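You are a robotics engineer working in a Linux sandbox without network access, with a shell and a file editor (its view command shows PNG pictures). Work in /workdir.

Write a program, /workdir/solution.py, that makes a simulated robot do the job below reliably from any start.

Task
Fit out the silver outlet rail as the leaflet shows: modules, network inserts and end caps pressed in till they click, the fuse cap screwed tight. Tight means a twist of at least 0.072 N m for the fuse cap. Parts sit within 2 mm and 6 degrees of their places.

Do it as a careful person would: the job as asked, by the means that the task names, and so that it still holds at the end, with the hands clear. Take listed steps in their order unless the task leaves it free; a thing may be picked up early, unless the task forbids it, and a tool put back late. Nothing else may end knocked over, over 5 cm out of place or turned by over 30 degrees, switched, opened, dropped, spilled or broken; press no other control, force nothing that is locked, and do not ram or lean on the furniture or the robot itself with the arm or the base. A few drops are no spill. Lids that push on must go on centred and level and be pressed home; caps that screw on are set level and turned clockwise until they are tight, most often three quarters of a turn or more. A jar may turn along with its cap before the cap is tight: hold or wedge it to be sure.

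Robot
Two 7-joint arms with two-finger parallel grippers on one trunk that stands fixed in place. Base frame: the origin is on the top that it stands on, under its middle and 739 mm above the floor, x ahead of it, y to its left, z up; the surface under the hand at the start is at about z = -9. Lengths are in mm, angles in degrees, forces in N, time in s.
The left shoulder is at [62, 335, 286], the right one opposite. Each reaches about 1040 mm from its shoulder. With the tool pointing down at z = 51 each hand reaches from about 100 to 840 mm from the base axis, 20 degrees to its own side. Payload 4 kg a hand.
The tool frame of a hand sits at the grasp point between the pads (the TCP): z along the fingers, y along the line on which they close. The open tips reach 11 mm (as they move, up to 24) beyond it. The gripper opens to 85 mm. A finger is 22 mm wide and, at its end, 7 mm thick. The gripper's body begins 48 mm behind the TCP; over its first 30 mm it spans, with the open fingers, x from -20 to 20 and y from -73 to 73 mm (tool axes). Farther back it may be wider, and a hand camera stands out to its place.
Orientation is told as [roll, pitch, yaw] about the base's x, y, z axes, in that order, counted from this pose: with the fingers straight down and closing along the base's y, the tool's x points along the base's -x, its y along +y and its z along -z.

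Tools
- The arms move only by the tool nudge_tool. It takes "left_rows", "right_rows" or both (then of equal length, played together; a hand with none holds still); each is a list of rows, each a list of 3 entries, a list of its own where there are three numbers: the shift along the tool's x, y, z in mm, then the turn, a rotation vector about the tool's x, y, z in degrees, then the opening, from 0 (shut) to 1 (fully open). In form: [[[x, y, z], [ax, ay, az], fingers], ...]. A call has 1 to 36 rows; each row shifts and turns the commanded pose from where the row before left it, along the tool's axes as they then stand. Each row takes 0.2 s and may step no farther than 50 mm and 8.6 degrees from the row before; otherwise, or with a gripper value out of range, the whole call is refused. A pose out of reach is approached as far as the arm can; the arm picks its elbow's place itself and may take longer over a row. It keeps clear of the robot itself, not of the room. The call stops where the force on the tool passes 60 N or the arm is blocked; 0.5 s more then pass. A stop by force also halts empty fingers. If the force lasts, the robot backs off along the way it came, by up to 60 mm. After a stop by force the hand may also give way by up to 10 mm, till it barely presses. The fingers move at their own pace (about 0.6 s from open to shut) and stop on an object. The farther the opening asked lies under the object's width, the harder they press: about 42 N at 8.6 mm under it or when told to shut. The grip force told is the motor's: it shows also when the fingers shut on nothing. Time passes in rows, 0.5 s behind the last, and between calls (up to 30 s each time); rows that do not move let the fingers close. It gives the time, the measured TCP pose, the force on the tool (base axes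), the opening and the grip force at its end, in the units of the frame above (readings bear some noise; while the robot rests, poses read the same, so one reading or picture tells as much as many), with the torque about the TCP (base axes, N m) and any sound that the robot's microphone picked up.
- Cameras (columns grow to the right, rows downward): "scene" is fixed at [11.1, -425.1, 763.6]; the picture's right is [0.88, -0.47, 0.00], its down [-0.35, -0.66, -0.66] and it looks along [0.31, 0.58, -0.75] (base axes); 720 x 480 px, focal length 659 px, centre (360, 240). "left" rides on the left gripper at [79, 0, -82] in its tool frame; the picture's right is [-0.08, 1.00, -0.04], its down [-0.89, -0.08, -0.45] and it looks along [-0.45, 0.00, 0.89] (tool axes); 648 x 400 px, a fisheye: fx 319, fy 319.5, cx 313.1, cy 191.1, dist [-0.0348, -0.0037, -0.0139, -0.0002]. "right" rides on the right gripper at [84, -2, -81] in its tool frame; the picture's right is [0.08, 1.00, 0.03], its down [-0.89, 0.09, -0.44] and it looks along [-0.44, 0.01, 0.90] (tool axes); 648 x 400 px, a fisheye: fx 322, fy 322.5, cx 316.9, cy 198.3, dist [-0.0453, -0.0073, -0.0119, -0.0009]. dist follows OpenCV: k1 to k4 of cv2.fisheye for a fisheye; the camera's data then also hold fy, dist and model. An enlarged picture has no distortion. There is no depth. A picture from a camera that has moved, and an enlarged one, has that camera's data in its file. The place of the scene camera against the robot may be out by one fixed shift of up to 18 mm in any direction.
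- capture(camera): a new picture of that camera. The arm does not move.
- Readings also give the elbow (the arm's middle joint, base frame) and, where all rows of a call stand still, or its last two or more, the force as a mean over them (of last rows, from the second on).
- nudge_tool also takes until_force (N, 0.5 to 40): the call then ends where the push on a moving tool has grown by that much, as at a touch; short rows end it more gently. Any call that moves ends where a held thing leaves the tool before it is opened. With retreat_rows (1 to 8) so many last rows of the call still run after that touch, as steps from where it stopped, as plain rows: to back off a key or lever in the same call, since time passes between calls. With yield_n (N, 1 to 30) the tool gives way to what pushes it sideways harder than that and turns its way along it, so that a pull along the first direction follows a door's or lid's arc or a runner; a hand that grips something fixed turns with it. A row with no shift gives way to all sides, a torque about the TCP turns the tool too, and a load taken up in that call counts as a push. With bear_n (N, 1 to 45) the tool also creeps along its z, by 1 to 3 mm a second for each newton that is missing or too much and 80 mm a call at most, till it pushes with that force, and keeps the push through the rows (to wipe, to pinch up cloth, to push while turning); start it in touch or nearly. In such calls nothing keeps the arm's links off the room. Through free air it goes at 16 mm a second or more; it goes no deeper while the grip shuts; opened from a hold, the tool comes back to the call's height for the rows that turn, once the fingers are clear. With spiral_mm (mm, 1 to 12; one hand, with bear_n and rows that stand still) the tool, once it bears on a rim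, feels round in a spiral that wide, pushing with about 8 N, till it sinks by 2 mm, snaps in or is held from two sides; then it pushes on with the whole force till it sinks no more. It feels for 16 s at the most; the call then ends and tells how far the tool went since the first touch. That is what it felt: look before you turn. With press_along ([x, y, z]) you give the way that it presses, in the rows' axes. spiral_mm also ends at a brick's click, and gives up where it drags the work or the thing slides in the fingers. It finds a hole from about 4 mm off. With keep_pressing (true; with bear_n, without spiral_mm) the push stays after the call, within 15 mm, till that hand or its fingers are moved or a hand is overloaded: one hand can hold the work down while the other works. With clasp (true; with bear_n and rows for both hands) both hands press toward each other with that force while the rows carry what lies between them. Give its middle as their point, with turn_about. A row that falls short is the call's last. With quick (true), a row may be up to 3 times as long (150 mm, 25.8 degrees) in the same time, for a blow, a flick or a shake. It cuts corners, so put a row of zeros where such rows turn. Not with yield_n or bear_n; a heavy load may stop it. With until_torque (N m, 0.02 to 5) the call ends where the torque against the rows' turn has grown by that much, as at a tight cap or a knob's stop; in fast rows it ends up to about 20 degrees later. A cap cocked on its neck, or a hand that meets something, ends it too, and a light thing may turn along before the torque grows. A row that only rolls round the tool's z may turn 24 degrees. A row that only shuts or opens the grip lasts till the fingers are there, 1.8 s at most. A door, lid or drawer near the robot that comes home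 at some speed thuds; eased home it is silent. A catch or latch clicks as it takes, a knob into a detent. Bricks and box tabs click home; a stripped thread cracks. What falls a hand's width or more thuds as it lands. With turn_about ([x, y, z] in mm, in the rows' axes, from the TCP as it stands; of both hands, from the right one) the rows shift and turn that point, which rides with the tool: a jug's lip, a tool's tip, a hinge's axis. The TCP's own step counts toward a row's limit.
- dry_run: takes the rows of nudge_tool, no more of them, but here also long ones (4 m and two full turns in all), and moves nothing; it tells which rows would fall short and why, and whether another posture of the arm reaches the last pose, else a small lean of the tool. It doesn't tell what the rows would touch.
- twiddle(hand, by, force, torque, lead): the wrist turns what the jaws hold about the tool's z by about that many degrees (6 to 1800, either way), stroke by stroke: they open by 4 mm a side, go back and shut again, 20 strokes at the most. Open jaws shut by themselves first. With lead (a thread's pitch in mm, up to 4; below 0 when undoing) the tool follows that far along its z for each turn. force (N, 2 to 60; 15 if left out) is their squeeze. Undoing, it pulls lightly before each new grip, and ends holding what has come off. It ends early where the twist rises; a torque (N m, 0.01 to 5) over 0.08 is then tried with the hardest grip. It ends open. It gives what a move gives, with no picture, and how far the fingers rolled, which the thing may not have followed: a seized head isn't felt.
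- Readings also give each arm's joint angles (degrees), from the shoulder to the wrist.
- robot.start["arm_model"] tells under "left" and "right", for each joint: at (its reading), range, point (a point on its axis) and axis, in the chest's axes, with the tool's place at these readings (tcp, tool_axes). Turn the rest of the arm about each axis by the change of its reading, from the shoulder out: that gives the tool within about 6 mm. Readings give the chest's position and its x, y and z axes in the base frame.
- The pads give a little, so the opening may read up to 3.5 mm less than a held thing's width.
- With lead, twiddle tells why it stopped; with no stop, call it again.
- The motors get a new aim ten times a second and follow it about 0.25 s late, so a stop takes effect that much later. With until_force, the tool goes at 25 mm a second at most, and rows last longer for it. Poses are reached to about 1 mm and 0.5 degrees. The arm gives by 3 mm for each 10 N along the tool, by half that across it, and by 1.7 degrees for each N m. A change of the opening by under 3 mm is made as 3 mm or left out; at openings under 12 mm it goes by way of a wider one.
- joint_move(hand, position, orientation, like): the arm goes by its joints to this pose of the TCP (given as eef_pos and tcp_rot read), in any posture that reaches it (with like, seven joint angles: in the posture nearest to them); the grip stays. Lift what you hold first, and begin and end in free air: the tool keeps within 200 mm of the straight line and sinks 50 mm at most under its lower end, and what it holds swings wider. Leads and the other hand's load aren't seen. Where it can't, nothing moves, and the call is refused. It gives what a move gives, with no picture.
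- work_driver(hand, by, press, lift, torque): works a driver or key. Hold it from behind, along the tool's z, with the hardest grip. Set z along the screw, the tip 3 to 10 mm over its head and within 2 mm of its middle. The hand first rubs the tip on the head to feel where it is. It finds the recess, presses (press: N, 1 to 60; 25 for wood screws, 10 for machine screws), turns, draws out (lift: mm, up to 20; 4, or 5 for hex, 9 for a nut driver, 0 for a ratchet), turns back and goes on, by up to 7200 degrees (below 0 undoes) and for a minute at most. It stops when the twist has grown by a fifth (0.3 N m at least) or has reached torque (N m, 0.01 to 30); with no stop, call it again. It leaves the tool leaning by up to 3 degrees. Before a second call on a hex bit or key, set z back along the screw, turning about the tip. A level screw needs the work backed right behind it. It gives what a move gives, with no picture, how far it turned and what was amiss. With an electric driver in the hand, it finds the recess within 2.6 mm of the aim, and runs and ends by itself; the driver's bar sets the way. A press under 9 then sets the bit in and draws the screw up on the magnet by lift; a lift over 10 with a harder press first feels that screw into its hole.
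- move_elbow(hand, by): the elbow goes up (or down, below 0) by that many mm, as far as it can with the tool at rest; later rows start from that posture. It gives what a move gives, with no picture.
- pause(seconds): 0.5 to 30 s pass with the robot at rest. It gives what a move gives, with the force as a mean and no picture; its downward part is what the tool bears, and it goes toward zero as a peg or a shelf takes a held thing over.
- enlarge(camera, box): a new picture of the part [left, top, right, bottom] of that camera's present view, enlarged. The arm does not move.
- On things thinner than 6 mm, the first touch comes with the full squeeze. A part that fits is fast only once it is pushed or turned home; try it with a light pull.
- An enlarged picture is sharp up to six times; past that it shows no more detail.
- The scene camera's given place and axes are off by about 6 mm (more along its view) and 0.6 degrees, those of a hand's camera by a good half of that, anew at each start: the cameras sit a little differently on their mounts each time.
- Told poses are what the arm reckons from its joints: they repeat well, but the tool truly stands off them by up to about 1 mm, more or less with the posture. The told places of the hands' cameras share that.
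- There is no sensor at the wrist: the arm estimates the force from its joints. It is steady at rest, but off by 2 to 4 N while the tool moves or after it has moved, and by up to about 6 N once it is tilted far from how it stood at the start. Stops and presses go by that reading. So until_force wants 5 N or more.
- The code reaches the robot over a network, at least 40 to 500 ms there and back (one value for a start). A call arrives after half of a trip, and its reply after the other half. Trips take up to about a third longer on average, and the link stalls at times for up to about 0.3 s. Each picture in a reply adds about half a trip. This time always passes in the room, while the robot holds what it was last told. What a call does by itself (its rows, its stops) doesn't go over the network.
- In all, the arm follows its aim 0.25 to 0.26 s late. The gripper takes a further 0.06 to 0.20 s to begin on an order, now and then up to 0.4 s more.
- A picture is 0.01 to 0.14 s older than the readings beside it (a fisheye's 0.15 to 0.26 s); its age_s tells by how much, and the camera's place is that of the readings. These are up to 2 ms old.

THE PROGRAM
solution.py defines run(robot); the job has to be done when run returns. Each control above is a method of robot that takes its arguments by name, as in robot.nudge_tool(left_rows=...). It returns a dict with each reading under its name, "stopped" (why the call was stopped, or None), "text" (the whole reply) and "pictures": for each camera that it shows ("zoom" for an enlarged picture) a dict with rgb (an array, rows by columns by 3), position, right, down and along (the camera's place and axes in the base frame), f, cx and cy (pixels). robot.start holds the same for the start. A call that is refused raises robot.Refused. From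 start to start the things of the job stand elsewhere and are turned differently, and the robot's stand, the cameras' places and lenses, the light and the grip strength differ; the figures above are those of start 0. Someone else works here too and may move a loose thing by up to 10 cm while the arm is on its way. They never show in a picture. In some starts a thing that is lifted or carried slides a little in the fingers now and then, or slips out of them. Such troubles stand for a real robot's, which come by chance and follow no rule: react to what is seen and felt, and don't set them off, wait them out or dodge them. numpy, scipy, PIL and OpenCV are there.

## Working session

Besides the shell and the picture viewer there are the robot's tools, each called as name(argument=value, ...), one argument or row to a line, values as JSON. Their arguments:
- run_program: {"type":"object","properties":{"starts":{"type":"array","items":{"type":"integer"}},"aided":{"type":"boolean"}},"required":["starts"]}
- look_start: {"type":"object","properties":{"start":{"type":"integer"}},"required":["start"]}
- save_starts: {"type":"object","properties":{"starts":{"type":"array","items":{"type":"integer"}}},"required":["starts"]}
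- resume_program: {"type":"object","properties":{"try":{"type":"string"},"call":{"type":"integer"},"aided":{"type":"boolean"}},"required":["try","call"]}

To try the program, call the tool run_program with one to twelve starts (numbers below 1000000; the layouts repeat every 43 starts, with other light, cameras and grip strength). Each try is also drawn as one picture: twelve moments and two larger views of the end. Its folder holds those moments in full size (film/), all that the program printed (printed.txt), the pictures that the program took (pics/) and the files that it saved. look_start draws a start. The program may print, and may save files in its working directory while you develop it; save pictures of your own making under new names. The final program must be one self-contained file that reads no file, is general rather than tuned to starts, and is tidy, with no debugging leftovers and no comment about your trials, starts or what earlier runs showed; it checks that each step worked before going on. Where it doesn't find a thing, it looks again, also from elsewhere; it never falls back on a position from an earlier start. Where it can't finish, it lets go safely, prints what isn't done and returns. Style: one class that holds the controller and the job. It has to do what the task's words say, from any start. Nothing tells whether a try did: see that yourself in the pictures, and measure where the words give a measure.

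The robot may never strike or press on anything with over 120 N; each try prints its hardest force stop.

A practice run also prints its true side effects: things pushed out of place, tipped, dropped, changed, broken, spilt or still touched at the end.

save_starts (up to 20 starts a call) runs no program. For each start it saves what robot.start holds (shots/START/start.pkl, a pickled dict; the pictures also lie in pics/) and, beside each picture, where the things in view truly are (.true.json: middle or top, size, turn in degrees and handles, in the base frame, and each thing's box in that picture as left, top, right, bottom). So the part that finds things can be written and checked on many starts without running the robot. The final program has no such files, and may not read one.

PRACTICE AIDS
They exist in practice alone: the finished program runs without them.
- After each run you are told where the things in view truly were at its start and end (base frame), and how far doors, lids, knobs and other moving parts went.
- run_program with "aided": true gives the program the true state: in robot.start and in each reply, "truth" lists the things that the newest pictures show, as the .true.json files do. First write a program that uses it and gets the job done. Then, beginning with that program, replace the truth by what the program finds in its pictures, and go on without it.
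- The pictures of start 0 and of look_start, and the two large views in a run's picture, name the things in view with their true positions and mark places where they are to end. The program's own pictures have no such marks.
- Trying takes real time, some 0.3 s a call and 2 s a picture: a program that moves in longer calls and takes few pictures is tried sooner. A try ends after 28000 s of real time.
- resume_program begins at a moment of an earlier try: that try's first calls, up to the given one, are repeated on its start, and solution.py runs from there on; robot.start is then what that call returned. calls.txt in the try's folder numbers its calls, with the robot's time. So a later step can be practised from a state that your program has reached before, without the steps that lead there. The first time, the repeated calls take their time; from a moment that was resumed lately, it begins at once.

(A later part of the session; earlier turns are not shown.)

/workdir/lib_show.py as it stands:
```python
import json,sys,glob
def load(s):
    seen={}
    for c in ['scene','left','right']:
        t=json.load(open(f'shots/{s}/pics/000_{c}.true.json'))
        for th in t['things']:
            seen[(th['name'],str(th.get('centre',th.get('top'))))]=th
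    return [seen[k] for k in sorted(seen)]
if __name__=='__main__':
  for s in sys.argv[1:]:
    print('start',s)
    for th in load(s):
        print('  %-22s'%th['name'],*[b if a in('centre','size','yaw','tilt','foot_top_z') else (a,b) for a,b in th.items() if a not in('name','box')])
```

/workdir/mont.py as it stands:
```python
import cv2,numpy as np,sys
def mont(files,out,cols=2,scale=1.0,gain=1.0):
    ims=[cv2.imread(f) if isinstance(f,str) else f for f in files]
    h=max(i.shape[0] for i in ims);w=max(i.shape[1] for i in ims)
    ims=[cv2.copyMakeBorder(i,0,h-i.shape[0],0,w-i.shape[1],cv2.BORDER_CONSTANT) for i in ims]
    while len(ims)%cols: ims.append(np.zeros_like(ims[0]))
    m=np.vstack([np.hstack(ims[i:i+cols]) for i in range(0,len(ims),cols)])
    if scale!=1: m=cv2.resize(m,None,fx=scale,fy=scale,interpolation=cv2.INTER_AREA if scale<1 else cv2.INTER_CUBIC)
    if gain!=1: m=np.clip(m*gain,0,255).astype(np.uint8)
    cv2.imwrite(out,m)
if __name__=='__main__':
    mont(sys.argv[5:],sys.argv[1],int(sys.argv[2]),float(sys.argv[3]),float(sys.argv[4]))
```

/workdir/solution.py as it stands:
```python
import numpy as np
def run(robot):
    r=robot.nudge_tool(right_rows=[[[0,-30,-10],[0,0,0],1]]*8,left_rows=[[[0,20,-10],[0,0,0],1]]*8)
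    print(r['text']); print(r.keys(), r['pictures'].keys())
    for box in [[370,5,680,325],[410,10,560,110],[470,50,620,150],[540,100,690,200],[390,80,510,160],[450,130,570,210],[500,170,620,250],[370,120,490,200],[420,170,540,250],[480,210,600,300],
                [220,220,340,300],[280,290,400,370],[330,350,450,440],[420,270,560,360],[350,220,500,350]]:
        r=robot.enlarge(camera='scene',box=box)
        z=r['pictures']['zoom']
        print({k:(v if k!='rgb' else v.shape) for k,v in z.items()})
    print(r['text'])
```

View /workdir/v/a.png

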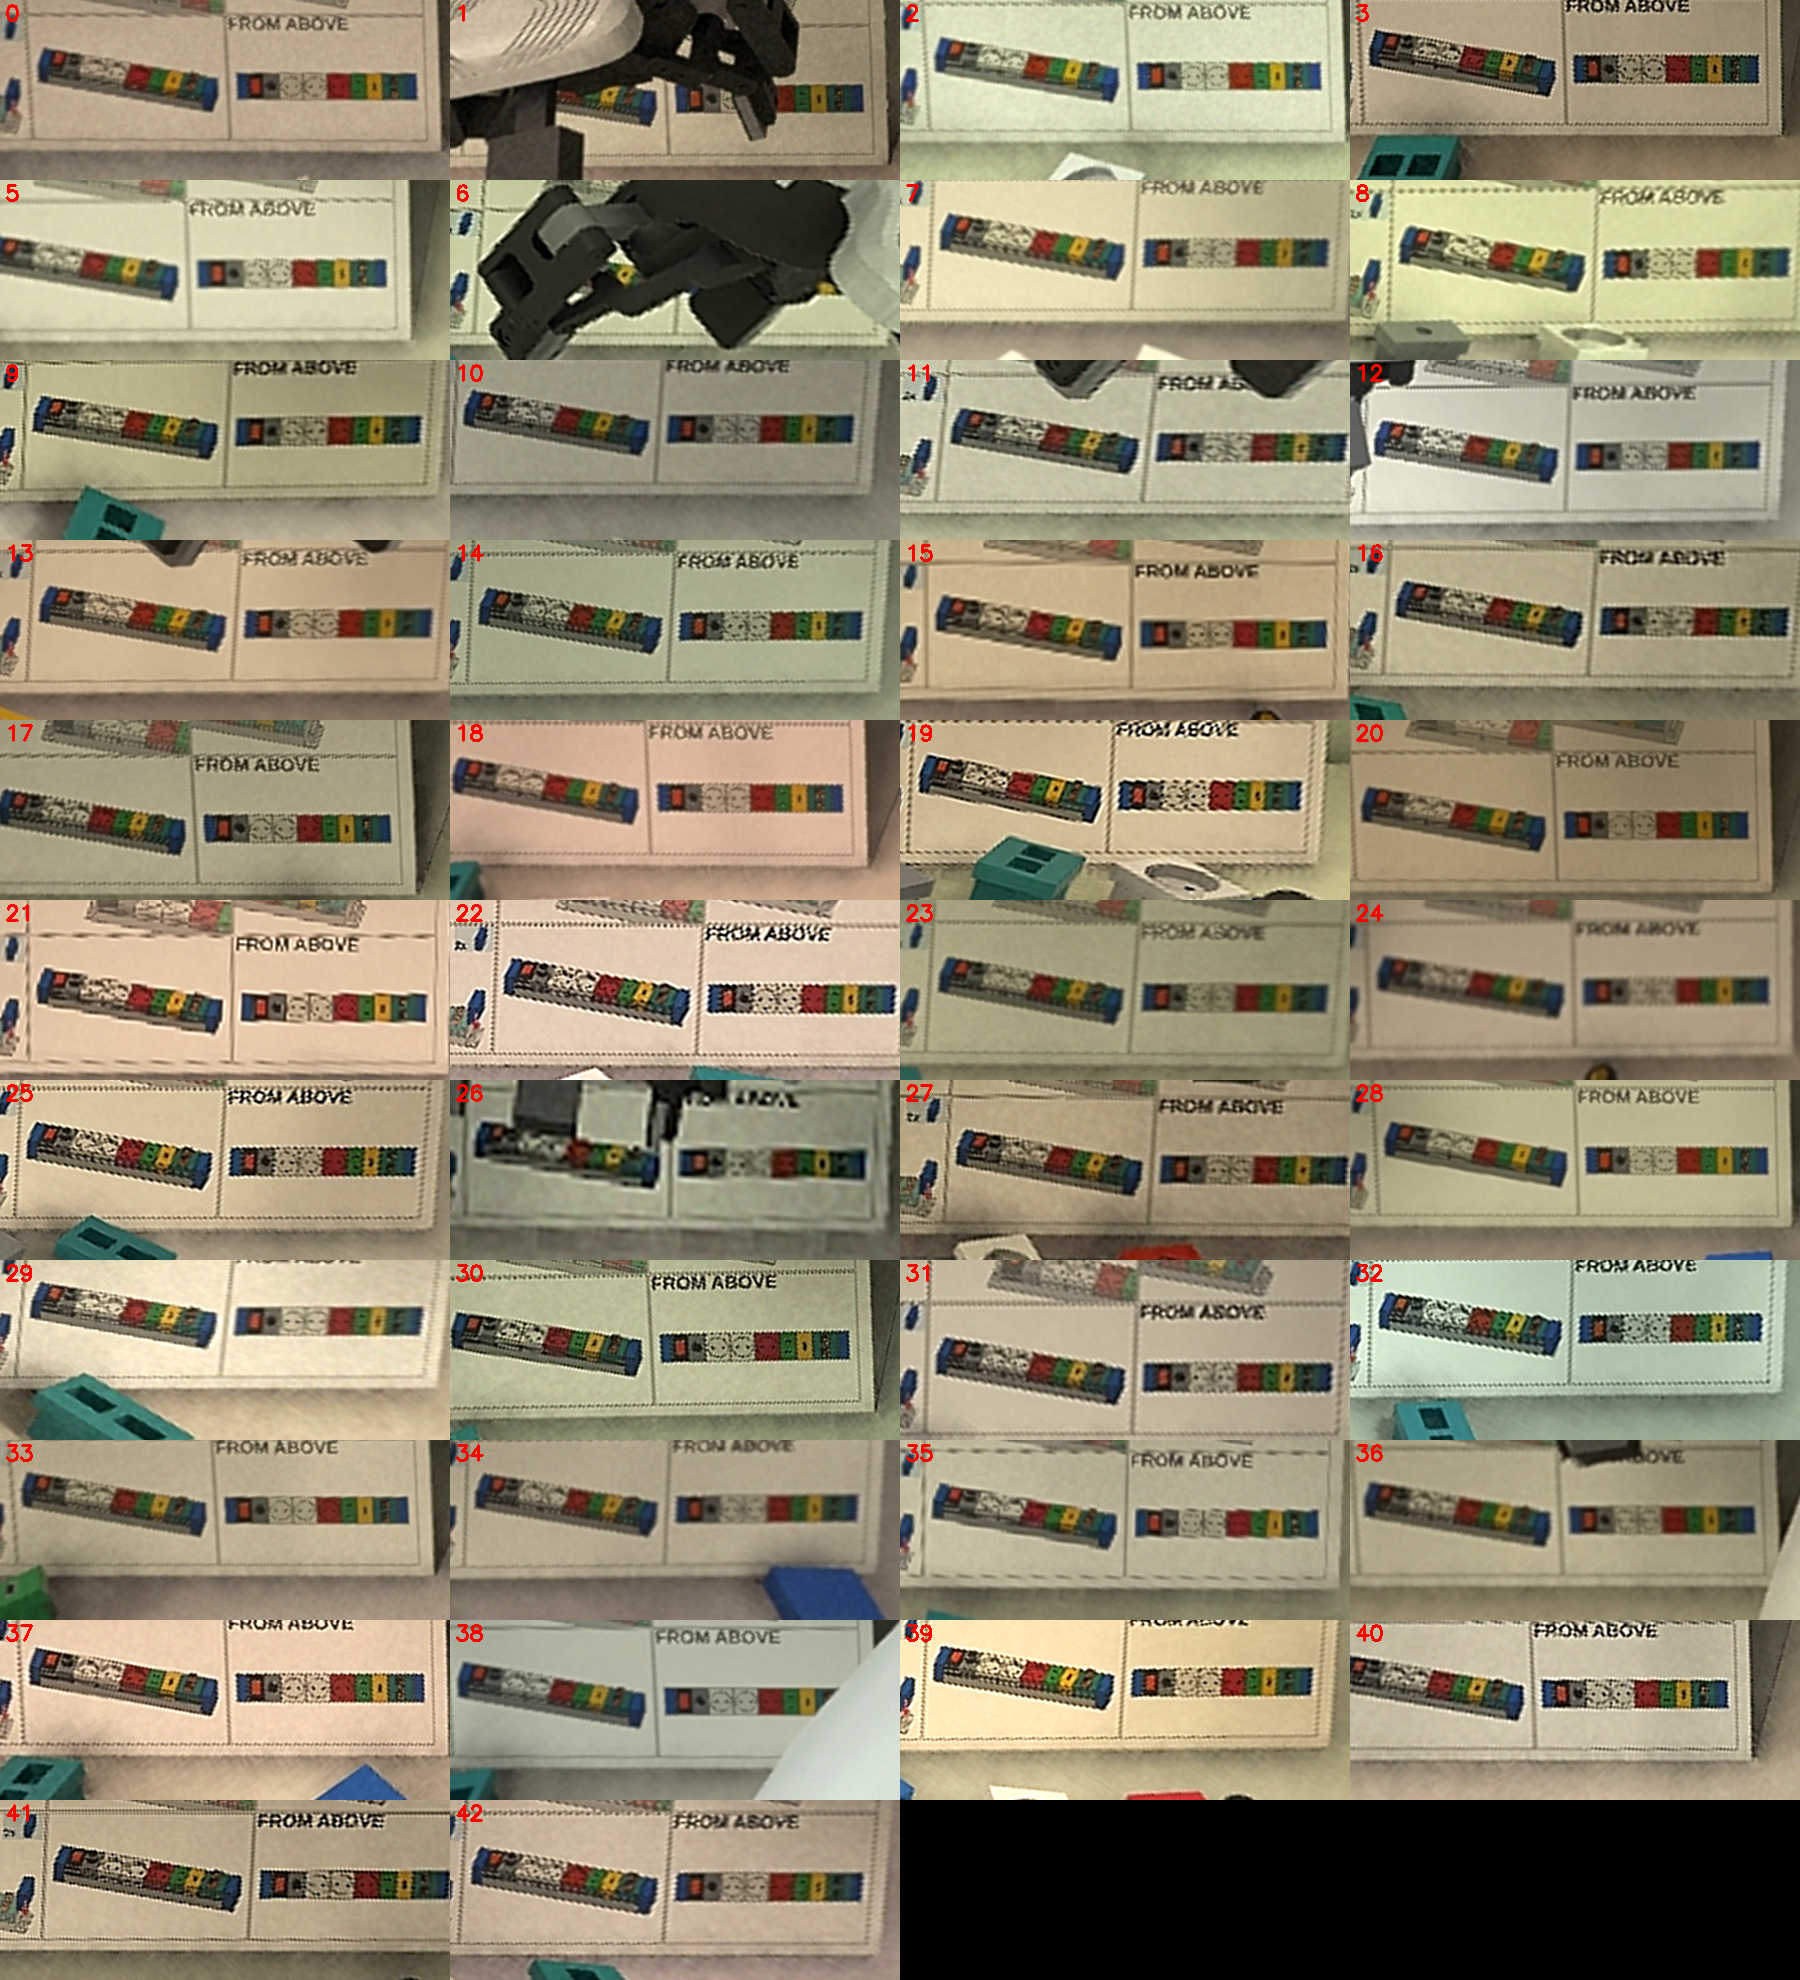

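```bash
cd /workdir && cat > exlib.py <<'E'
import numpy as np, pickle, cv2
from scipy.spatial.transform import Rotation as Rot
DOWN=np.diag([-1.,1,-1])
def rz(a): return Rot.from_euler('z',a,degrees=True).as_matrix()
def ry(a): return Rot.from_euler('y',a,degrees=True).as_matrix()
def rx(a): return Rot.from_euler('x',a,degrees=True).as_matrix()
def tool(yaw,tilt=0): return rz(yaw)@DOWN@ry(tilt)
class B:
    def __init__(s,robot):
        s.r=robot; s.last=robot.start; s.grip={h:min(1,robot.start[h+'_opening']/85) for h in('left','right')}; s.shots=[]
    def pose(s,h):
        return np.array(s.last[h+'_eef_pos']),Rot.from_euler('xyz',s.last[h+'_tcp_rot'],degrees=True).as_matrix()@DOWN
    def rows(s,h,way,step=30,turn=8):
        p,R=s.pose(h); rows=[]
        for q,Q in way:
            q=np.array(q,float); Q=R if Q is None else Q
            rv=Rot.from_matrix(R.T@Q).as_rotvec(degrees=True)
            n=int(max(1,np.ceil(np.linalg.norm(q-p)/step),np.ceil(np.linalg.norm(rv)/turn)))
            d=(q-p)/n; dR=Rot.from_rotvec(rv/n,degrees=True).as_matrix()
            for i in range(n):
                rows.append([(R.T@d).tolist(),(rv/n).tolist(),s.grip[h]]); R=R@dR
            p=q
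        return rows
    def send(s,h,rows,**k):
        for i in range(0,len(rows),36):
            s.last=s.r.nudge_tool(**{h+'_rows':rows[i:i+36]},**k)
            if s.last['stopped']: break
        return s.last
    def say(s,h,tag=''):
        l=s.last
        extra=[x for x in l['text'].split('\n') if not x.startswith(('time','left_','right_','chest','left joints','right joints'))]
        print(tag,'t',l['time'],l[h+'_eef_pos'],l[h+'_tcp_rot'],'F',l[h+'_contact_force'],'T',l[h+'_torque'],'op',l[h+'_opening'],l[h+'_grip_force'],extra)
    def go(s,h,q,Q=None,step=30,tag='go',**k):
        s.send(h,s.rows(h,[(q,Q)],step),**k); 
        p,R=s.pose(h)
        s.say(h,tag+' err %s %s'%((p-q).round(1),'' if Q is None else Rot.from_matrix(R@Q.T).as_rotvec(degrees=True).round(1)))
        return s.last
    def fingers(s,h,mm):
        s.grip[h]=mm/85; s.send(h,[[[0,0,0],[0,0,0],s.grip[h]]]); s.say(h,'fingers %g'%mm)
    def still(s,h,n=1,**k):
        s.send(h,[[[0,0,0],[0,0,0],s.grip[h]]]*n,**k); s.say(h,'still %s'%k)
    def cap(s,c):
        s.last=r=s.r.capture(camera=c); p=r['pictures'][c]; s.shots.append((c,p,{k:v for k,v in r.items() if k!='pictures'})); return p
    def zoom(s,c,box):
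        r=s.r.enlarge(camera=c,box=[int(b) for b in box]); p=r['pictures']['zoom']; s.shots.append((c,p,{k:v for k,v in r.items() if k!='pictures'})); return p
    def dump(s): pickle.dump(s.shots,open('shots.pkl','wb'))
def project(p,P):
    d=P-p['position']; x=d@p['right'];y=d@p['down'];z=d@p['along']
    if p.get('model')=='fisheye':
        r=np.hypot(x,y);th=np.arctan2(r,z);k=p['dist']
        td=th*(1+k[0]*th**2+k[1]*th**4+k[2]*th**6+k[3]*th**8)
        return np.stack([p['cx']+p['f']*td*x/r,p['cy']+p['fy']*td*y/r],-1)
    return np.stack([p['cx']+p['f']*x/z,p['cy']+p.get('fy',p['f'])*y/z],-1)
E
cat exlib.py - > solution.py <<'E'
def run(robot):
    b=B(robot)
    b.go('left',[391,300,300],tool(0))
    b.go('right',[400,-200,300],tool(-90))
    b.go('right',[400,-150,330],tool(-90,-60)); p=b.cap('right'); print(b.last['text']); print(b.last.keys())
    b.cap('scene')
    b.go('right',[400,-150,330],tool(-90,-60+0)); 
    b.go('right',[400,-200,300],tool(-90))
    b.go('right',[400,-100,300],tool(-90,90)); b.cap('right')
    b.go('right',[400,-100,350],tool(-90,130)); b.cap('right'); b.cap('scene')
    z=b.zoom('right',[220,120,420,280]); print({k:(v if k!='rgb' else v.shape) for k,v in z.items()}); print(b.shots[-1][2])
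    z=b.zoom('right',[20,20,220,150]); print({k:(v if k!='rgb' else v.shape) for k,v in z.items()}); print(b.shots[-1][2]['text'])
    print({k:(v if k!='rgb' else v.shape) for k,v in b.shots[-4][1].items()})
E
```

```text
(no output)
```

run_program(
  starts=[2],
)

```text
start 2: the program crashed; ended at 7 s after 5 calls; force stops 0; side effects: none; picture: runs/006_start2/film.png
truly, at the start (base frame, mm): black switch module middle [388.0, 14.0, 21.0], turned -34.0 degrees; grey fuse module middle [476.0, 412.0, 17.0], turned -99.0 degrees; white mains module middle [436.0, 151.0, 24.0], turned 10.0 degrees; white mains module middle [472.0, 72.0, 24.0], turned 172.0 degrees; red backup module middle [320.0, 385.0, 24.0], turned 99.0 degrees; green charger module middle [321.0, 308.0, 24.0], turned 24.0 degrees; yellow video module middle [365.0, 196.0, 24.0], turned -42.0 degrees; teal data module middle [343.0, 74.0, 24.0], turned 167.0 degrees; fuse cap middle [456.0, 7.0, 22.0], turned -121.0 degrees; network insert middle [472.0, -62.0, 14.0], turned -163.0 degrees; blue end cap middle [425.0, 322.0, 16.0], turned 24.0 degrees; network insert middle [492.0, -79.0, 14.0], turned -97.0 degrees; blue end cap middle [407.0, -94.0, 16.0], turned 161.0 degrees; teal t-shirt middle [371.0, -290.0, 41.0], its own corners (two of the hem, then the upper outer ends) [[512.0, -314.0, 1.0], [374.0, -308.0, 1.0], [445.0, -202.0, 2.0], [452.0, -358.0, 0.0]], the middle of its top edge [232.0, -301.0, 9.0], 13% lying open; outlet rail leaflet middle [622.0, 167.0, 132.0], turned -82.0 degrees; outlet kit board middle [331.0, 124.0, 9.0], turned -82.0 degrees
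truly, at the end (base frame, mm): black switch module middle [388.0, 14.0, 21.0], turned -34.0 degrees; grey fuse module middle [476.0, 412.0, 17.0], turned -99.0 degrees; white mains module middle [436.0, 151.0, 24.0], turned 10.0 degrees; white mains module middle [472.0, 72.0, 24.0], turned 172.0 degrees; red backup module middle [320.0, 385.0, 24.0], turned 99.0 degrees; green charger module middle [321.0, 308.0, 24.0], turned 24.0 degrees; yellow video module middle [365.0, 196.0, 24.0], turned -42.0 degrees; teal data module middle [343.0, 74.0, 24.0], turned 167.0 degrees; fuse cap middle [456.0, 7.0, 22.0], turned -121.0 degrees; network insert middle [472.0, -62.0, 14.0], turned -163.0 degrees; blue end cap middle [425.0, 322.0, 16.0], turned 24.0 degrees; network insert middle [492.0, -79.0, 14.0], turned -97.0 degrees; blue end cap middle [407.0, -94.0, 16.0], turned 161.0 degrees; teal t-shirt middle [371.0, -290.0, 41.0], its own corners (two of the hem, then the upper outer ends) [[512.0, -314.0, 1.0], [374.0, -308.0, 1.0], [445.0, -202.0, 2.0], [452.0, -358.0, 0.0]], the middle of its top edge [232.0, -301.0, 9.0], 13% lying open; outlet rail leaflet middle [622.0, 167.0, 132.0], turned -82.0 degrees; outlet kit board middle [331.0, 124.0, 9.0], turned -82.0 degrees
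go err [ 0.2  0.2 -0.1] [-0.2  0.  -0.1] t 1.2 [391.2, 300.2, 299.9] [-0.2, 0.0, -0.1] F [0.9, 0.0, 0.7] T [0.1, 0.14, 0.2] op 85.1 0.1 []
go err [-0.5  0.1 -0.1] [ 0.2 -0.1 -0. ] t 4.3 [399.5, -199.9, 299.9] [0.1, 0.2, -90.0] F [0.0, 0.8, -2.1] T [-0.2, 0.01, 0.0] op 85.1 0.0 []
go err [0.5 0.5 0.5] [ 0.   0.1 -0.3] t 6.7 [400.5, -149.5, 330.5] [-0.2, -60.0, -90.1] F [-0.1, -0.9, 0.9] T [0.24, -0.12, 0.38] op 85.1 0.0 []
taken
dict_keys(['stopped', 'text', 'taken', 'pictures'])
Traceback (most recent call last):
  File "solution.py", line 60, in run
    b.go('right',[400,-150,330],tool(-90,-60+0));
    ~~~~^^^^^^^^^^^^^^^^^^^^^^^^^^^^^^^^^^^^^^^^
  File "solution.py", line 34, in go
    s.send(h,s.rows(h,[(q,Q)],step),**k);
             ~~~~~~^^^^^^^^^^^^^^^^
  File "solution.py", line 14, in rows
    p,R=s.pose(h); rows=[]
        ~~~~~~^^^
  File "solution.py", line 12, in pose
    return np.array(s.last[h+'_eef_pos']),Rot.from_euler('xyz',s.last[h+'_tcp_rot'],degrees=True).as_matrix()@DOWN
                    ~~~~~~^^^^^^^^^^^^^^
KeyError: 'right_eef_pos'
```

```bash
cd /workdir && sed -i 's/s.last=r=s.r.capture/r=s.r.capture/' exlib.py && sed -i "s/s.shots.append((c,p,{k:v for k,v in r.items() if k!='pictures'}))/s.shots.append((c,p,{k:v for k,v in {**s.last,**r}.items() if k!='pictures'}))/" exlib.py
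cat exlib.py - > solution.py <<'E'
def run(robot):
    b=B(robot)
    b.go('left',[391,300,300],tool(0))
    b.go('right',[400,-200,300],tool(-90))
    b.go('right',[400,-100,300],tool(-90,60)); b.cap('right')
    b.go('right',[400,-100,350],tool(-90,90)); b.cap('right'); b.cap('scene')
    b.go('right',[400,-100,380],tool(-90,130)); b.cap('right'); b.cap('scene')
    print({k:(v if k!='rgb' else v.shape) for k,v in b.shots[-2][1].items()})
    z=b.zoom('right',[220,120,420,280]); print({k:(v if k!='rgb' else v.shape) for k,v in z.items()})
    z=b.zoom('right',[20,20,220,150]); print({k:(v if k!='rgb' else v.shape) for k,v in z.items()}); print(b.shots[-1][2]['text'])
    z=b.zoom('right',[0,0,648,400]); print({k:(v if k!='rgb' else v.shape) for k,v in z.items()}); print(b.shots[-1][2]['text'])
E
```

```text
(no output)
```

run_program(
  starts=[2],
  aided=true,
)

```text
start 2: the program ran to its end; ended at 13 s after 13 calls; force stops 0; side effects: none; picture: runs/007_start2/film.png
truly, at the start (base frame, mm): black switch module middle [388.0, 14.0, 21.0], turned -34.0 degrees; grey fuse module middle [476.0, 412.0, 17.0], turned -99.0 degrees; white mains module middle [436.0, 151.0, 24.0], turned 10.0 degrees; white mains module middle [472.0, 72.0, 24.0], turned 172.0 degrees; red backup module middle [320.0, 385.0, 24.0], turned 99.0 degrees; green charger module middle [321.0, 308.0, 24.0], turned 24.0 degrees; yellow video module middle [365.0, 196.0, 24.0], turned -42.0 degrees; teal data module middle [343.0, 74.0, 24.0], turned 167.0 degrees; fuse cap middle [456.0, 7.0, 22.0], turned -121.0 degrees; network insert middle [472.0, -62.0, 14.0], turned -163.0 degrees; blue end cap middle [425.0, 322.0, 16.0], turned 24.0 degrees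; network insert middle [492.0, -79.0, 14.0], turned -97.0 degrees; blue end cap middle [407.0, -94.0, 16.0], turned 161.0 degrees; teal t-shirt middle [371.0, -290.0, 41.0], its own corners (two of the hem, then the upper outer ends) [[512.0, -314.0, 1.0], [374.0, -308.0, 1.0], [445.0, -202.0, 2.0], [452.0, -358.0, 0.0]], the middle of its top edge [232.0, -301.0, 9.0], 13% lying open; outlet rail leaflet middle [622.0, 167.0, 132.0], turned -82.0 degrees; outlet kit board middle [331.0, 124.0, 9.0], turned -82.0 degrees
truly, at the end (base frame, mm): black switch module middle [388.0, 14.0, 21.0], turned -34.0 degrees; grey fuse module middle [476.0, 412.0, 17.0], turned -99.0 degrees; white mains module middle [436.0, 151.0, 24.0], turned 10.0 degrees; white mains module middle [472.0, 72.0, 24.0], turned 172.0 degrees; red backup module middle [320.0, 385.0, 24.0], turned 99.0 degrees; green charger module middle [321.0, 308.0, 24.0], turned 24.0 degrees; yellow video module middle [365.0, 196.0, 24.0], turned -42.0 degrees; teal data module middle [343.0, 74.0, 24.0], turned 167.0 degrees; fuse cap middle [456.0, 7.0, 22.0], turned -121.0 degrees; network insert middle [472.0, -62.0, 14.0], turned -163.0 degrees; blue end cap middle [425.0, 322.0, 16.0], turned 24.0 degrees; network insert middle [492.0, -79.0, 14.0], turned -97.0 degrees; blue end cap middle [407.0, -94.0, 16.0], turned 161.0 degrees; outlet rail leaflet middle [622.0, 167.0, 132.0], turned -82.0 degrees; outlet kit board middle [331.0, 124.0, 9.0], turned -82.0 degrees; outlet rail middle [251.0, 113.0, 24.0], turned -82.0 degrees
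go err [0.  0.2 0. ] [-0.2  0.  -0.1] t 1.2 [391.0, 300.2, 300.0] [-0.2, 0.0, -0.1] F [0.5, -0.1, 1.0] T [0.09, 0.13, 0.22] op 85.1 0.1 []
go err [0.  0.5 0.4] [ 0.2 -0.2 -0. ] t 4.3 [400.0, -199.5, 300.4] [0.2, 0.2, -90.0] F [0.3, 0.9, -2.7] T [-0.2, 0.06, -0.02] op 85.1 0.1 []
go err [ 0.  -0.5 -0.2] [-0.2  0.  -0.1] t 6.6 [400.0, -100.5, 299.8] [0.0, 59.8, -90.1] F [-0.3, 0.8, 0.5] T [0.04, -0.12, -0.01] op 85.1 0.0 []
go err [ 0.3 -0.4  0.1] [-0.1  0.2 -0. ] t 8.3 [400.3, -100.4, 350.1] [-55.9, 89.8, -145.9] F [1.7, 0.3, -2.5] T [0.7, -0.23, 0.28] op 85.1 0.0 []
go err [ -2.5   2.8 -16.2] [-25.2  -1.1   0.3] t 11.1 [397.5, -97.2, 363.8] [176.2, 75.2, 86.8] F [0.1, 1.0, 0.2] T [0.36, -0.43, 0.21] op 85.1 0.0 ['the right upper arm leant on something, up to 54 N', 'hardest press of base, trunk or arm so far: 54 N', 'stops so far: 1', 'stopped in row 4 (right hand): the arm was blocked (upper arm on something outside); the commanded pose is now the measured one']
{'position': array([ 403.2, -194.2,  418.4]), 'right': array([ 0.9983, -0.0581,  0.0039]), 'down': array([-0.0097, -0.2325, -0.9725]), 'along': array([ 0.0575,  0.9708, -0.2327]), 'f': 307.3, 'cx': 328.3, 'cy': 193.9, 'fy': 307.8, 'dist': array([-0.0371,  0.0067, -0.0105, -0.0008]), 'model': 'fisheye', 'age_s': 0.238, 'rgb': (400, 648, 3)}
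{'position': array([ 403.3, -194.3,  418.3]), 'right': array([ 0.9983, -0.0583,  0.0037]), 'down': array([-0.01  , -0.2323, -0.9726]), 'along': array([ 0.0576,  0.9709, -0.2324]), 'f': 925.6, 'cx': 353.0, 'cy': 303.0, 'age_s': 0.234, 'rgb': (648, 648, 3)}
{'position': array([ 403.3, -194.4,  418.3]), 'right': array([ 0.9983, -0.0584,  0.0035]), 'down': array([-0.0102, -0.2322, -0.9726]), 'along': array([ 0.0576,  0.9709, -0.2324]), 'f': 325.0, 'cx': 696.8, 'cy': 696.8, 'age_s': 0.259, 'rgb': (648, 648, 3)}
1.06 times; it has an f, cx and cy of its own
{'position': array([ 403.3, -194.4,  418.3]), 'right': array([ 0.9983, -0.0583,  0.0036]), 'down': array([-0.0101, -0.2322, -0.9726]), 'along': array([ 0.0576,  0.9709, -0.2324]), 'f': 151.1, 'cx': 323.8, 'cy': 323.8, 'age_s': 0.25, 'rgb': (648, 648, 3)}
0.49 times; it has an f, cx and cy of its own
```

```bash
cd /workdir && P=runs/007_start2/pics; ls $P/*.png; python3 mont.py v/a.png 3 0.9 1.4 $(ls $P/*.png | grep -v 000_ | head -6)
```

```text
runs/007_start2/pics/000_left.png
runs/007_start2/pics/000_right.png
runs/007_start2/pics/000_scene.png
runs/007_start2/pics/005_right.png
runs/007_start2/pics/007_right.png
runs/007_start2/pics/008_scene.png
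runs/007_start2/pics/010_right.png
runs/007_start2/pics/011_scene.png
runs/007_start2/pics/012_zoom.png
runs/007_start2/pics/013_zoom.png
runs/007_start2/pics/014_zoom.png
```

View /workdir/v/a.png

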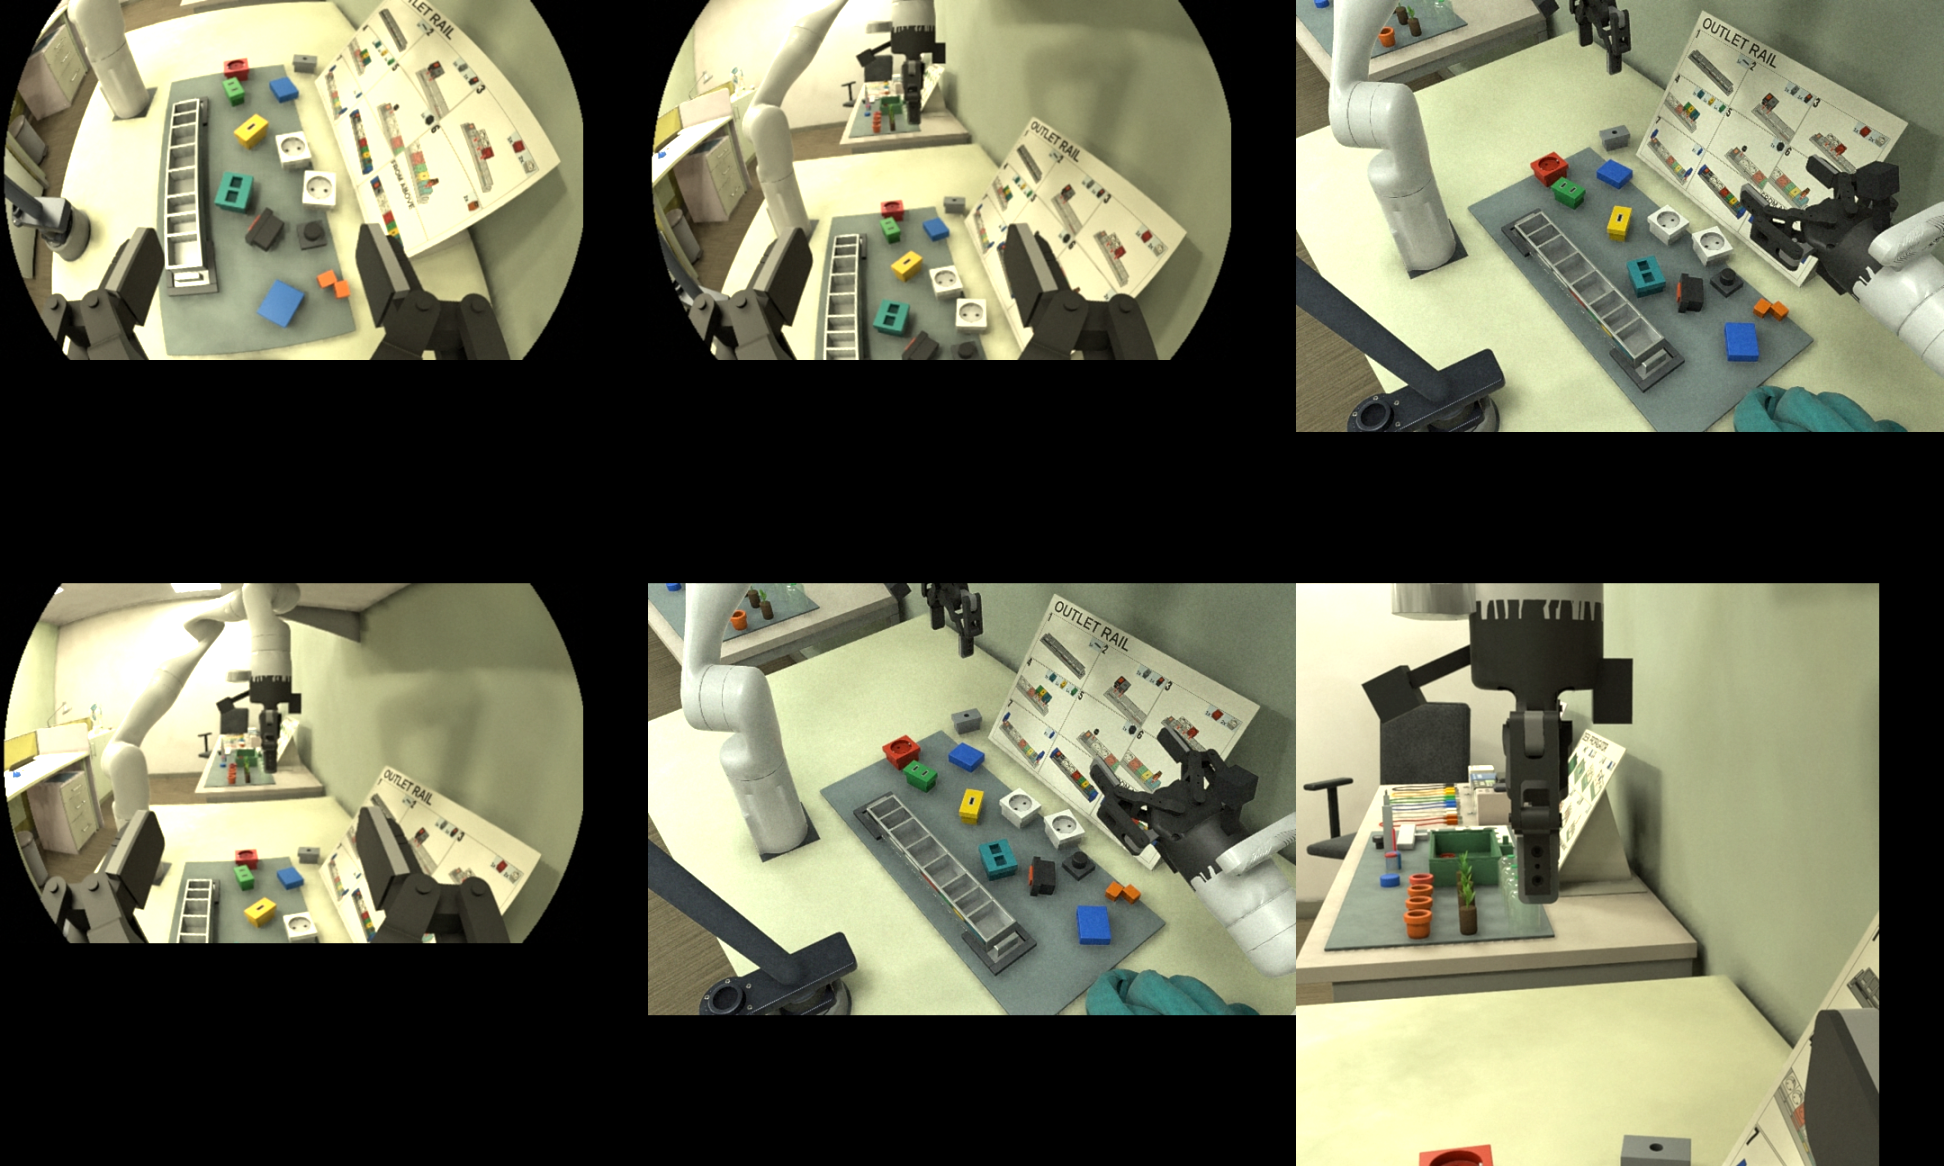

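```bash
cd /workdir && cat > room.py <<'E'
import pickle,numpy as np,cv2,json
from lib_show import load
from mont import mont
from exlib import project
out=[]
for s in [1,2,3,4,6,36]:
    T=load(s); d=pickle.load(open(f'shots/{s}/start.pkl','rb'))
    b=[t for t in T if 'board' in t['name']][0]
    z=b['foot_top_z'][0]
    Y,X=np.meshgrid(np.arange(600,-1000,-2.5),np.arange(900,-100,-2.5))
    P=np.stack([X,Y,np.full_like(X,z)],-1)
    p=d['pictures']['right']; uv=project(p,P).astype(np.float32)
    im=cv2.remap(p['rgb'][...,::-1].copy(),uv[...,0],uv[...,1],cv2.INTER_CUBIC)
    for y in range(-1000,600,200): cv2.line(im,(int((600-y)/2.5),0),(int((600-y)/2.5),400),(0,255,255),1); cv2.putText(im,str(y),(int((600-y)/2.5),395),0,.4,(0,255,255))
    for x in range(0,900,200): cv2.line(im,(0,int((900-x)/2.5)),(640,int((900-x)/2.5)),(0,255,255),1);cv2.putText(im,str(x),(0,int((900-x)/2.5)),0,.4,(0,255,255))
    cv2.putText(im,str(s),(5,20),0,0.7,(0,0,255),2); out.append(im)
mont(out,'v/a.png',2,1,1.4)
# board in shirt frame
ref=None
for s in range(43):
    T=load(s); sh=[t for t in T if 'shirt' in t['name']]
    b=[t for t in T if 'board' in t['name']][0]
    d=pickle.load(open(f'shots/{s}/start.pkl','rb'))
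    if not sh: continue
    A=np.array(sh[0]['own_corners']+sh[0]['corners'])[:,:2]
    if ref is None:
        ref=np.array([t for t in load(2) if 'shirt' in t['name']][0]['own_corners']+[t for t in load(2) if 'shirt' in t['name']][0]['corners'])[:,:2]
    a=(A-A.mean(0))@[1,1j]; r=(ref-ref.mean(0))@[1,1j]; q=(r*a.conj()).sum(); q/=abs(q)
    f=lambda p:((p[0]+1j*p[1]-A.mean(0)@[1,1j])*q)*np.exp(-1j*np.radians(8))
    l=[t for t in T if 'leaflet' in t['name']]
    print(s,'robot',np.round(f([0,0])),round(np.degrees(np.angle(q))-8,1),'board',np.round(f(b['centre'])),round(b['yaw']+np.degrees(np.angle(q))-8,1),'leaf',np.round(f(l[0]['centre'])) if l else None, 'Rsh',np.round(f([60,-330])),d['right_joint angles'],d['left_joint angles'])
E
python3 room.py
```

```text
1 robot (-330+191j) 15.0 board (-20+429j) -90.0 leaf (260+401j) Rsh (-187-112j) [44.0, 18.2, 4.9, 100.4, -1.7, 61.4, 141.5] [-43.6, 43.5, -75.5, 92.7, 42.9, 78.1, 142.2]
2 robot (-365+353j) -8.0 board (-20+429j) -90.0 leaf (274+431j) Rsh (-351+17j) [-6.2, 33.9, -42.6, 83.8, 23.4, 71.4, 140.9] [-43.1, 35.6, -95.9, 98.8, 35.5, 86.3, 123.2]
3 robot (-325+310j) 4.2 board (-19+429j) -89.8 leaf (272+431j) Rsh (-240-14j) [-18.8, 48.0, -110.9, 94.1, 45.4, 102.3, 91.7] [-26.4, 40.1, -78.3, 80.2, 38.8, 90.1, 131.5]
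4 robot (-351+569j) 2.0 board (-20+430j) -90.0 leaf None Rsh (-279+241j) [18.1, 41.7, 87.5, 88.6, -41.7, 89.4, -111.0] [42.1, 26.8, -12.4, 79.1, 5.7, 74.8, 125.5]
5 robot (-339+464j) -4.5 board (-21+429j) -89.5 leaf (273+431j) Rsh (-305+131j) [-39.0, 38.3, -82.7, 89.8, 38.1, 85.6, 134.8] [-6.7, 38.4, -49.7, 82.0, 29.8, 73.2, 134.4]
6 robot (-371+370j) 6.9 board (-20+430j) -90.1 leaf (271+404j) Rsh (-271+50j) [-33.9, 37.1, -74.3, 91.4, 36.3, 79.3, 135.6] [-12.6, 18.0, -46.8, 92.0, 13.4, 75.9, 143.8]
7 robot (-318+517j) -13.7 board (-21+430j) -89.7 leaf (273+431j) Rsh (-339+183j) [-29.3, 16.1, -61.2, 92.9, 14.1, 79.3, 146.2] [8.2, 35.6, -36.9, 63.1, 20.5, 87.3, 139.5]
9 robot (-308+593j) -7.0 board (-20+430j) -90.0 leaf (274+431j) Rsh (-288+258j) [-7.5, 25.8, 32.9, 85.3, -14.3, 73.1, -138.0] [10.0, 42.6, -55.7, 77.5, 34.8, 77.7, 114.3]
10 robot (-354+563j) -10.8 board (-20+430j) -89.8 leaf (276+403j) Rsh (-357+228j) [29.9, 22.3, 64.4, 96.9, -20.9, 74.0, -141.3] [25.2, 39.9, -19.0, 50.2, 12.1, 91.4, 140.4]
11 robot (-353+477j) 0.6 board (-21+430j) -89.4 leaf (273+431j) Rsh (-289+147j) [35.1, 35.8, 66.6, 87.6, -33.1, 78.6, -145.9] [13.2, 24.8, -26.0, 88.0, 11.3, 69.8, 138.9]
12 robot (-290+669j) -3.1 board (-20+430j) -90.1 leaf (253+410j) Rsh (-247+336j) [-45.7, 29.6, -13.5, 78.9, 6.9, 72.3, -148.1] [7.7, 55.3, -91.5, 84.1, 55.4, 94.4, 86.2]
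14 robot (-310+560j) 4.1 board (-20+430j) -89.9 leaf (274+431j) Rsh (-226+235j) [-140.8, -39.3, -74.0, 95.0, -37.9, 96.0, -113.6] [32.8, 43.7, -10.4, 35.8, 7.3, 100.8, 141.1]
15 robot (-237+668j) -30.3 board (-21+430j) -89.3 leaf (270+457j) Rsh (-352+353j) [-4.4, 20.3, 35.7, 82.4, -11.8, 81.1, -139.8] [-105.5, -40.4, -75.8, 112.3, -39.4, 81.7, -139.5]
16 robot (-274+561j) -6.1 board (-20+430j) -90.1 leaf (274+374j) Rsh (-250+226j) [-30.7, 17.7, -12.7, 96.7, 4.3, 66.0, -163.1] [20.1, 38.2, -21.1, 63.1, 13.0, 80.9, 141.0]
17 robot (-331+419j) -9.9 board (-20+430j) -89.9 leaf (256+515j) Rsh (-328+83j) [-24.2, 32.9, -63.9, 83.6, 29.6, 81.6, 139.8] [156.6, -47.9, 91.8, 78.7, 48.4, 96.2, 123.1]
21 robot (-327+420j) -2.8 board (-21+430j) -89.8 leaf (274+426j) Rsh (-283+87j) [-51.3, 40.9, -93.1, 96.2, 41.0, 87.2, 134.7] [-14.4, 41.4, -63.9, 81.8, 37.2, 79.6, 129.7]
22 robot (-274+560j) -0.6 board (-21+430j) -89.6 leaf (257+435j) Rsh (-217+230j) [104.0, -51.2, 73.3, 102.0, 48.6, 95.0, 146.2] [34.4, 43.3, -5.9, 43.7, 4.1, 93.0, 141.5]
23 robot (-356+518j) -6.3 board (-20+430j) -89.3 leaf (272+397j) Rsh (-333+183j) [29.6, 31.9, 64.9, 83.1, -28.8, 83.0, -144.7] [27.8, 23.0, -5.6, 85.6, 2.3, 71.6, 146.3]
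25 robot (-316+593j) 7.7 board (-20+430j) -89.3 leaf (276+453j) Rsh (-212+274j) [-38.1, -4.4, -9.0, 111.2, -0.8, 73.0, -150.6] [41.5, 49.4, 4.5, 29.2, -3.5, 101.5, 140.8]
27 robot (-284+582j) -0.5 board (-20+430j) -89.5 leaf (227+437j) Rsh (-227+252j) [-24.0, 11.6, 12.7, 103.0, -2.8, 65.8, -142.3] [57.5, 27.9, 10.5, 79.8, -5.1, 72.8, 133.3]
29 robot (-352+380j) 2.8 board (-21+430j) -89.2 leaf (273+432j) Rsh (-277+53j) [144.1, -41.1, 79.6, 94.1, 40.4, 93.7, 115.4] [58.9, 20.3, 44.3, 86.0, -14.2, 79.5, 166.3]
30 robot (-321+420j) -3.0 board (-21+430j) -90.0 leaf (273+432j) Rsh (-278+88j) [144.5, -42.0, 80.3, 95.8, 41.3, 92.0, 114.5] [39.9, 20.4, 13.8, 85.4, -4.9, 74.8, 154.4]
31 robot (-310+505j) -8.3 board (-21+430j) -89.3 leaf (257+431j) Rsh (-298+170j) [11.3, 29.1, 46.4, 81.5, -21.2, 78.2, -143.8] [17.9, 35.1, -23.0, 54.4, 13.0, 92.6, 143.6]
32 robot (-263+546j) -1.6 board (-20+429j) -89.6 leaf (277+425j) Rsh (-213+215j) [19.9, 41.9, 87.9, 91.1, -41.9, 87.8, -110.7] [48.0, 38.1, 5.3, 68.1, -3.4, 74.0, 137.1]
33 robot (-356+560j) 7.2 board (-21+430j) -89.8 leaf (273+432j) Rsh (-255+240j) [-151.6, -43.2, -75.7, 92.7, -42.1, 97.7, -106.0] [49.9, 36.7, 9.3, 51.5, -5.5, 92.2, 137.4]
34 robot (-256+574j) -11.8 board (-21+430j) -89.8 leaf (274+431j) Rsh (-265+239j) [105.4, -50.0, 75.0, 90.7, 49.0, 100.9, 154.2] [12.9, 40.3, -66.1, 82.3, 36.8, 80.8, 100.6]
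35 robot (-335+518j) -5.0 board (-19+430j) -90.0 leaf (274+431j) Rsh (-304+184j) [28.3, 36.2, 64.7, 80.3, -32.5, 83.6, -144.6] [37.0, 19.3, 11.0, 87.0, -3.7, 73.9, 154.5]
36 robot (-367+281j) 11.3 board (-21+430j) -89.7 leaf (273+432j) Rsh (-244-30j) [20.9, 14.3, -3.1, 94.4, 0.8, 71.4, 155.7] [-16.4, 28.1, -47.5, 85.5, 21.0, 75.6, 147.0]
37 robot (-298+492j) -3.6 board (-20+430j) -89.6 leaf (280+421j) Rsh (-258+159j) [-56.0, 40.0, -95.7, 97.1, 39.8, 88.1, 137.0] [18.5, 36.8, -22.8, 60.3, 13.4, 85.2, 141.7]
38 robot (-310+396j) -8.0 board (-21+429j) -90.0 leaf (273+432j) Rsh (-296+61j) [-15.3, 33.3, -49.7, 89.4, 26.5, 69.7, 140.9] [-26.3, 40.2, -86.1, 95.2, 40.2, 83.4, 116.0]
39 robot (-270+570j) -3.0 board (-21+429j) -90.0 leaf (272+432j) Rsh (-228+237j) [95.8, -35.8, 57.6, 114.7, 29.7, 86.9, 134.5] [37.4, 39.9, -22.7, 51.6, 14.3, 90.8, 124.9]
41 robot (-259+582j) -8.3 board (-21+430j) -89.3 leaf (250+448j) Rsh (-248+247j) [-78.8, -21.6, -40.2, 113.3, -13.8, 83.8, -137.8] [19.4, 38.4, -59.7, 75.3, 32.6, 84.1, 103.5]
42 robot (-246+593j) -9.4 board (-21+430j) -89.4 leaf (249+344j) Rsh (-241+257j) [-131.1, -41.2, -66.8, 98.4, -37.7, 98.4, -115.8] [19.8, 37.2, -38.9, 72.1, 22.8, 78.3, 122.6]
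```

View /workdir/v/a.png

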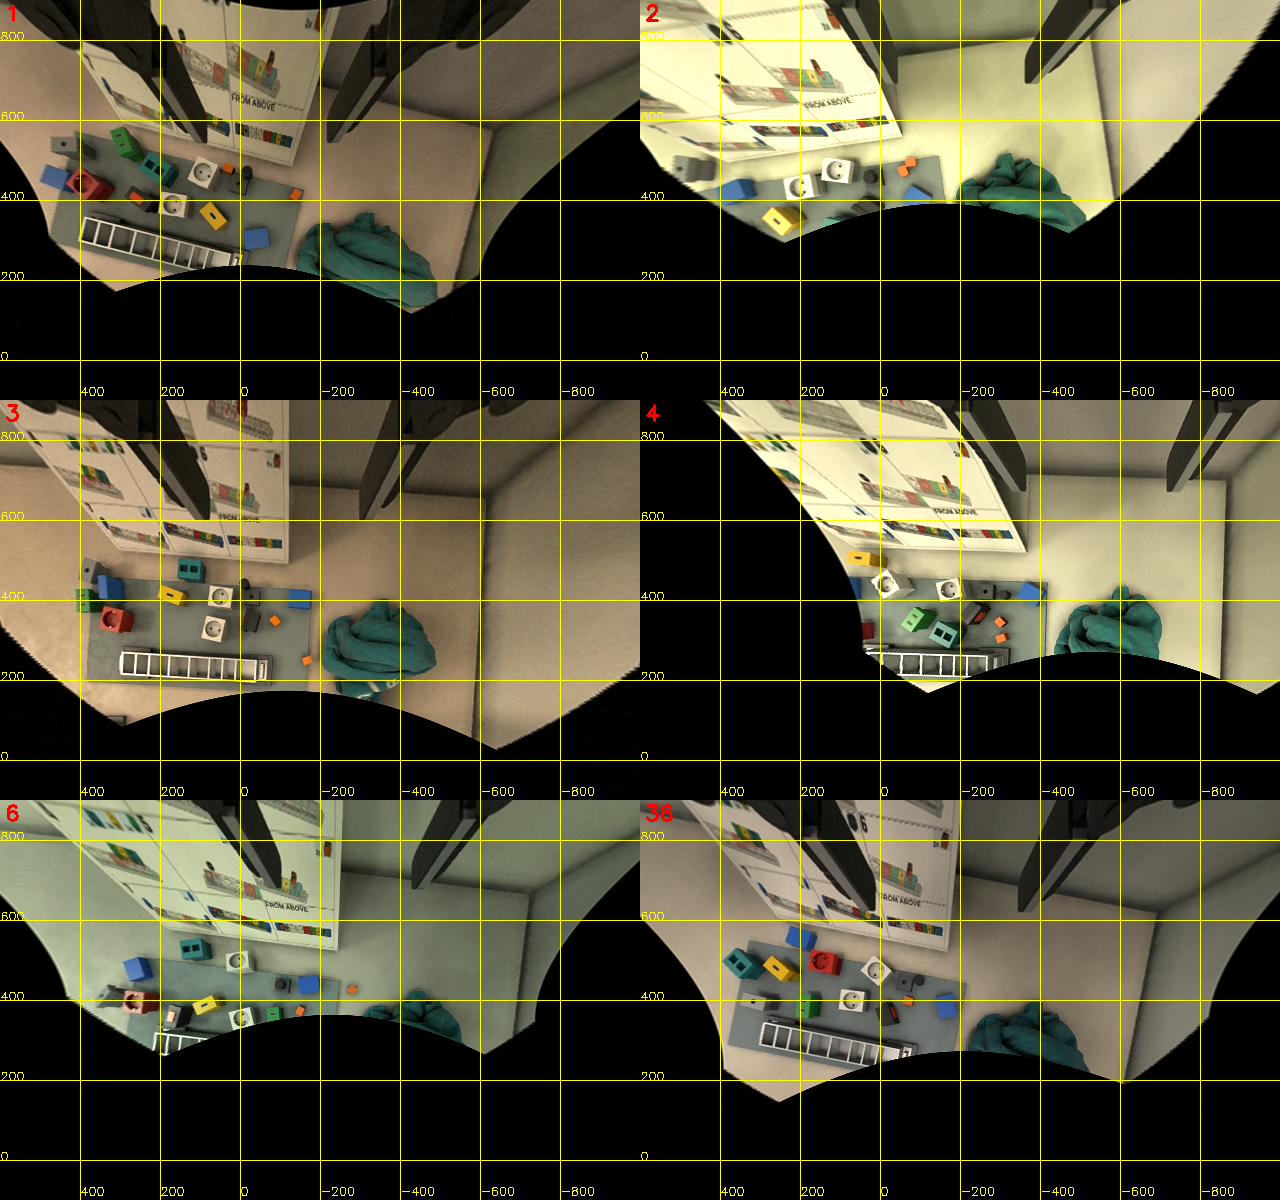

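```bash
cd /workdir && cat exlib.py - > solution.py <<'E'
def run(robot):
    b=B(robot)
    b.go('right',[380,-330,200],tool(0))
    b.go('left',[380,200,260],tool(90))
    b.go('left',[380,150,260],tool(90,90)); b.cap('left')
    z=b.zoom('left',[220,0,420,200])
    b.go('left',[380,150,300],tool(90,140)); b.cap('left')
    b.go('left',[380,200,380],tool(90,170)); b.cap('left')
    b.go('left',[300,100,330],tool(90,150)); b.cap('left')
    b.go('left',[380,50,330],tool(120,150)); b.cap('left')
    b.go('left',[380,0,200],tool(90,116)); b.cap('left')
    z=b.zoom('left',[200,60,440,300])
    b.go('right',[380,-330,200],tool(-90))
    for mm in (85,55,30,0):
        b.fingers('right',mm); z=b.zoom('left',[200,60,440,300])
    b.dump()
E
```

```text
(no output)
```

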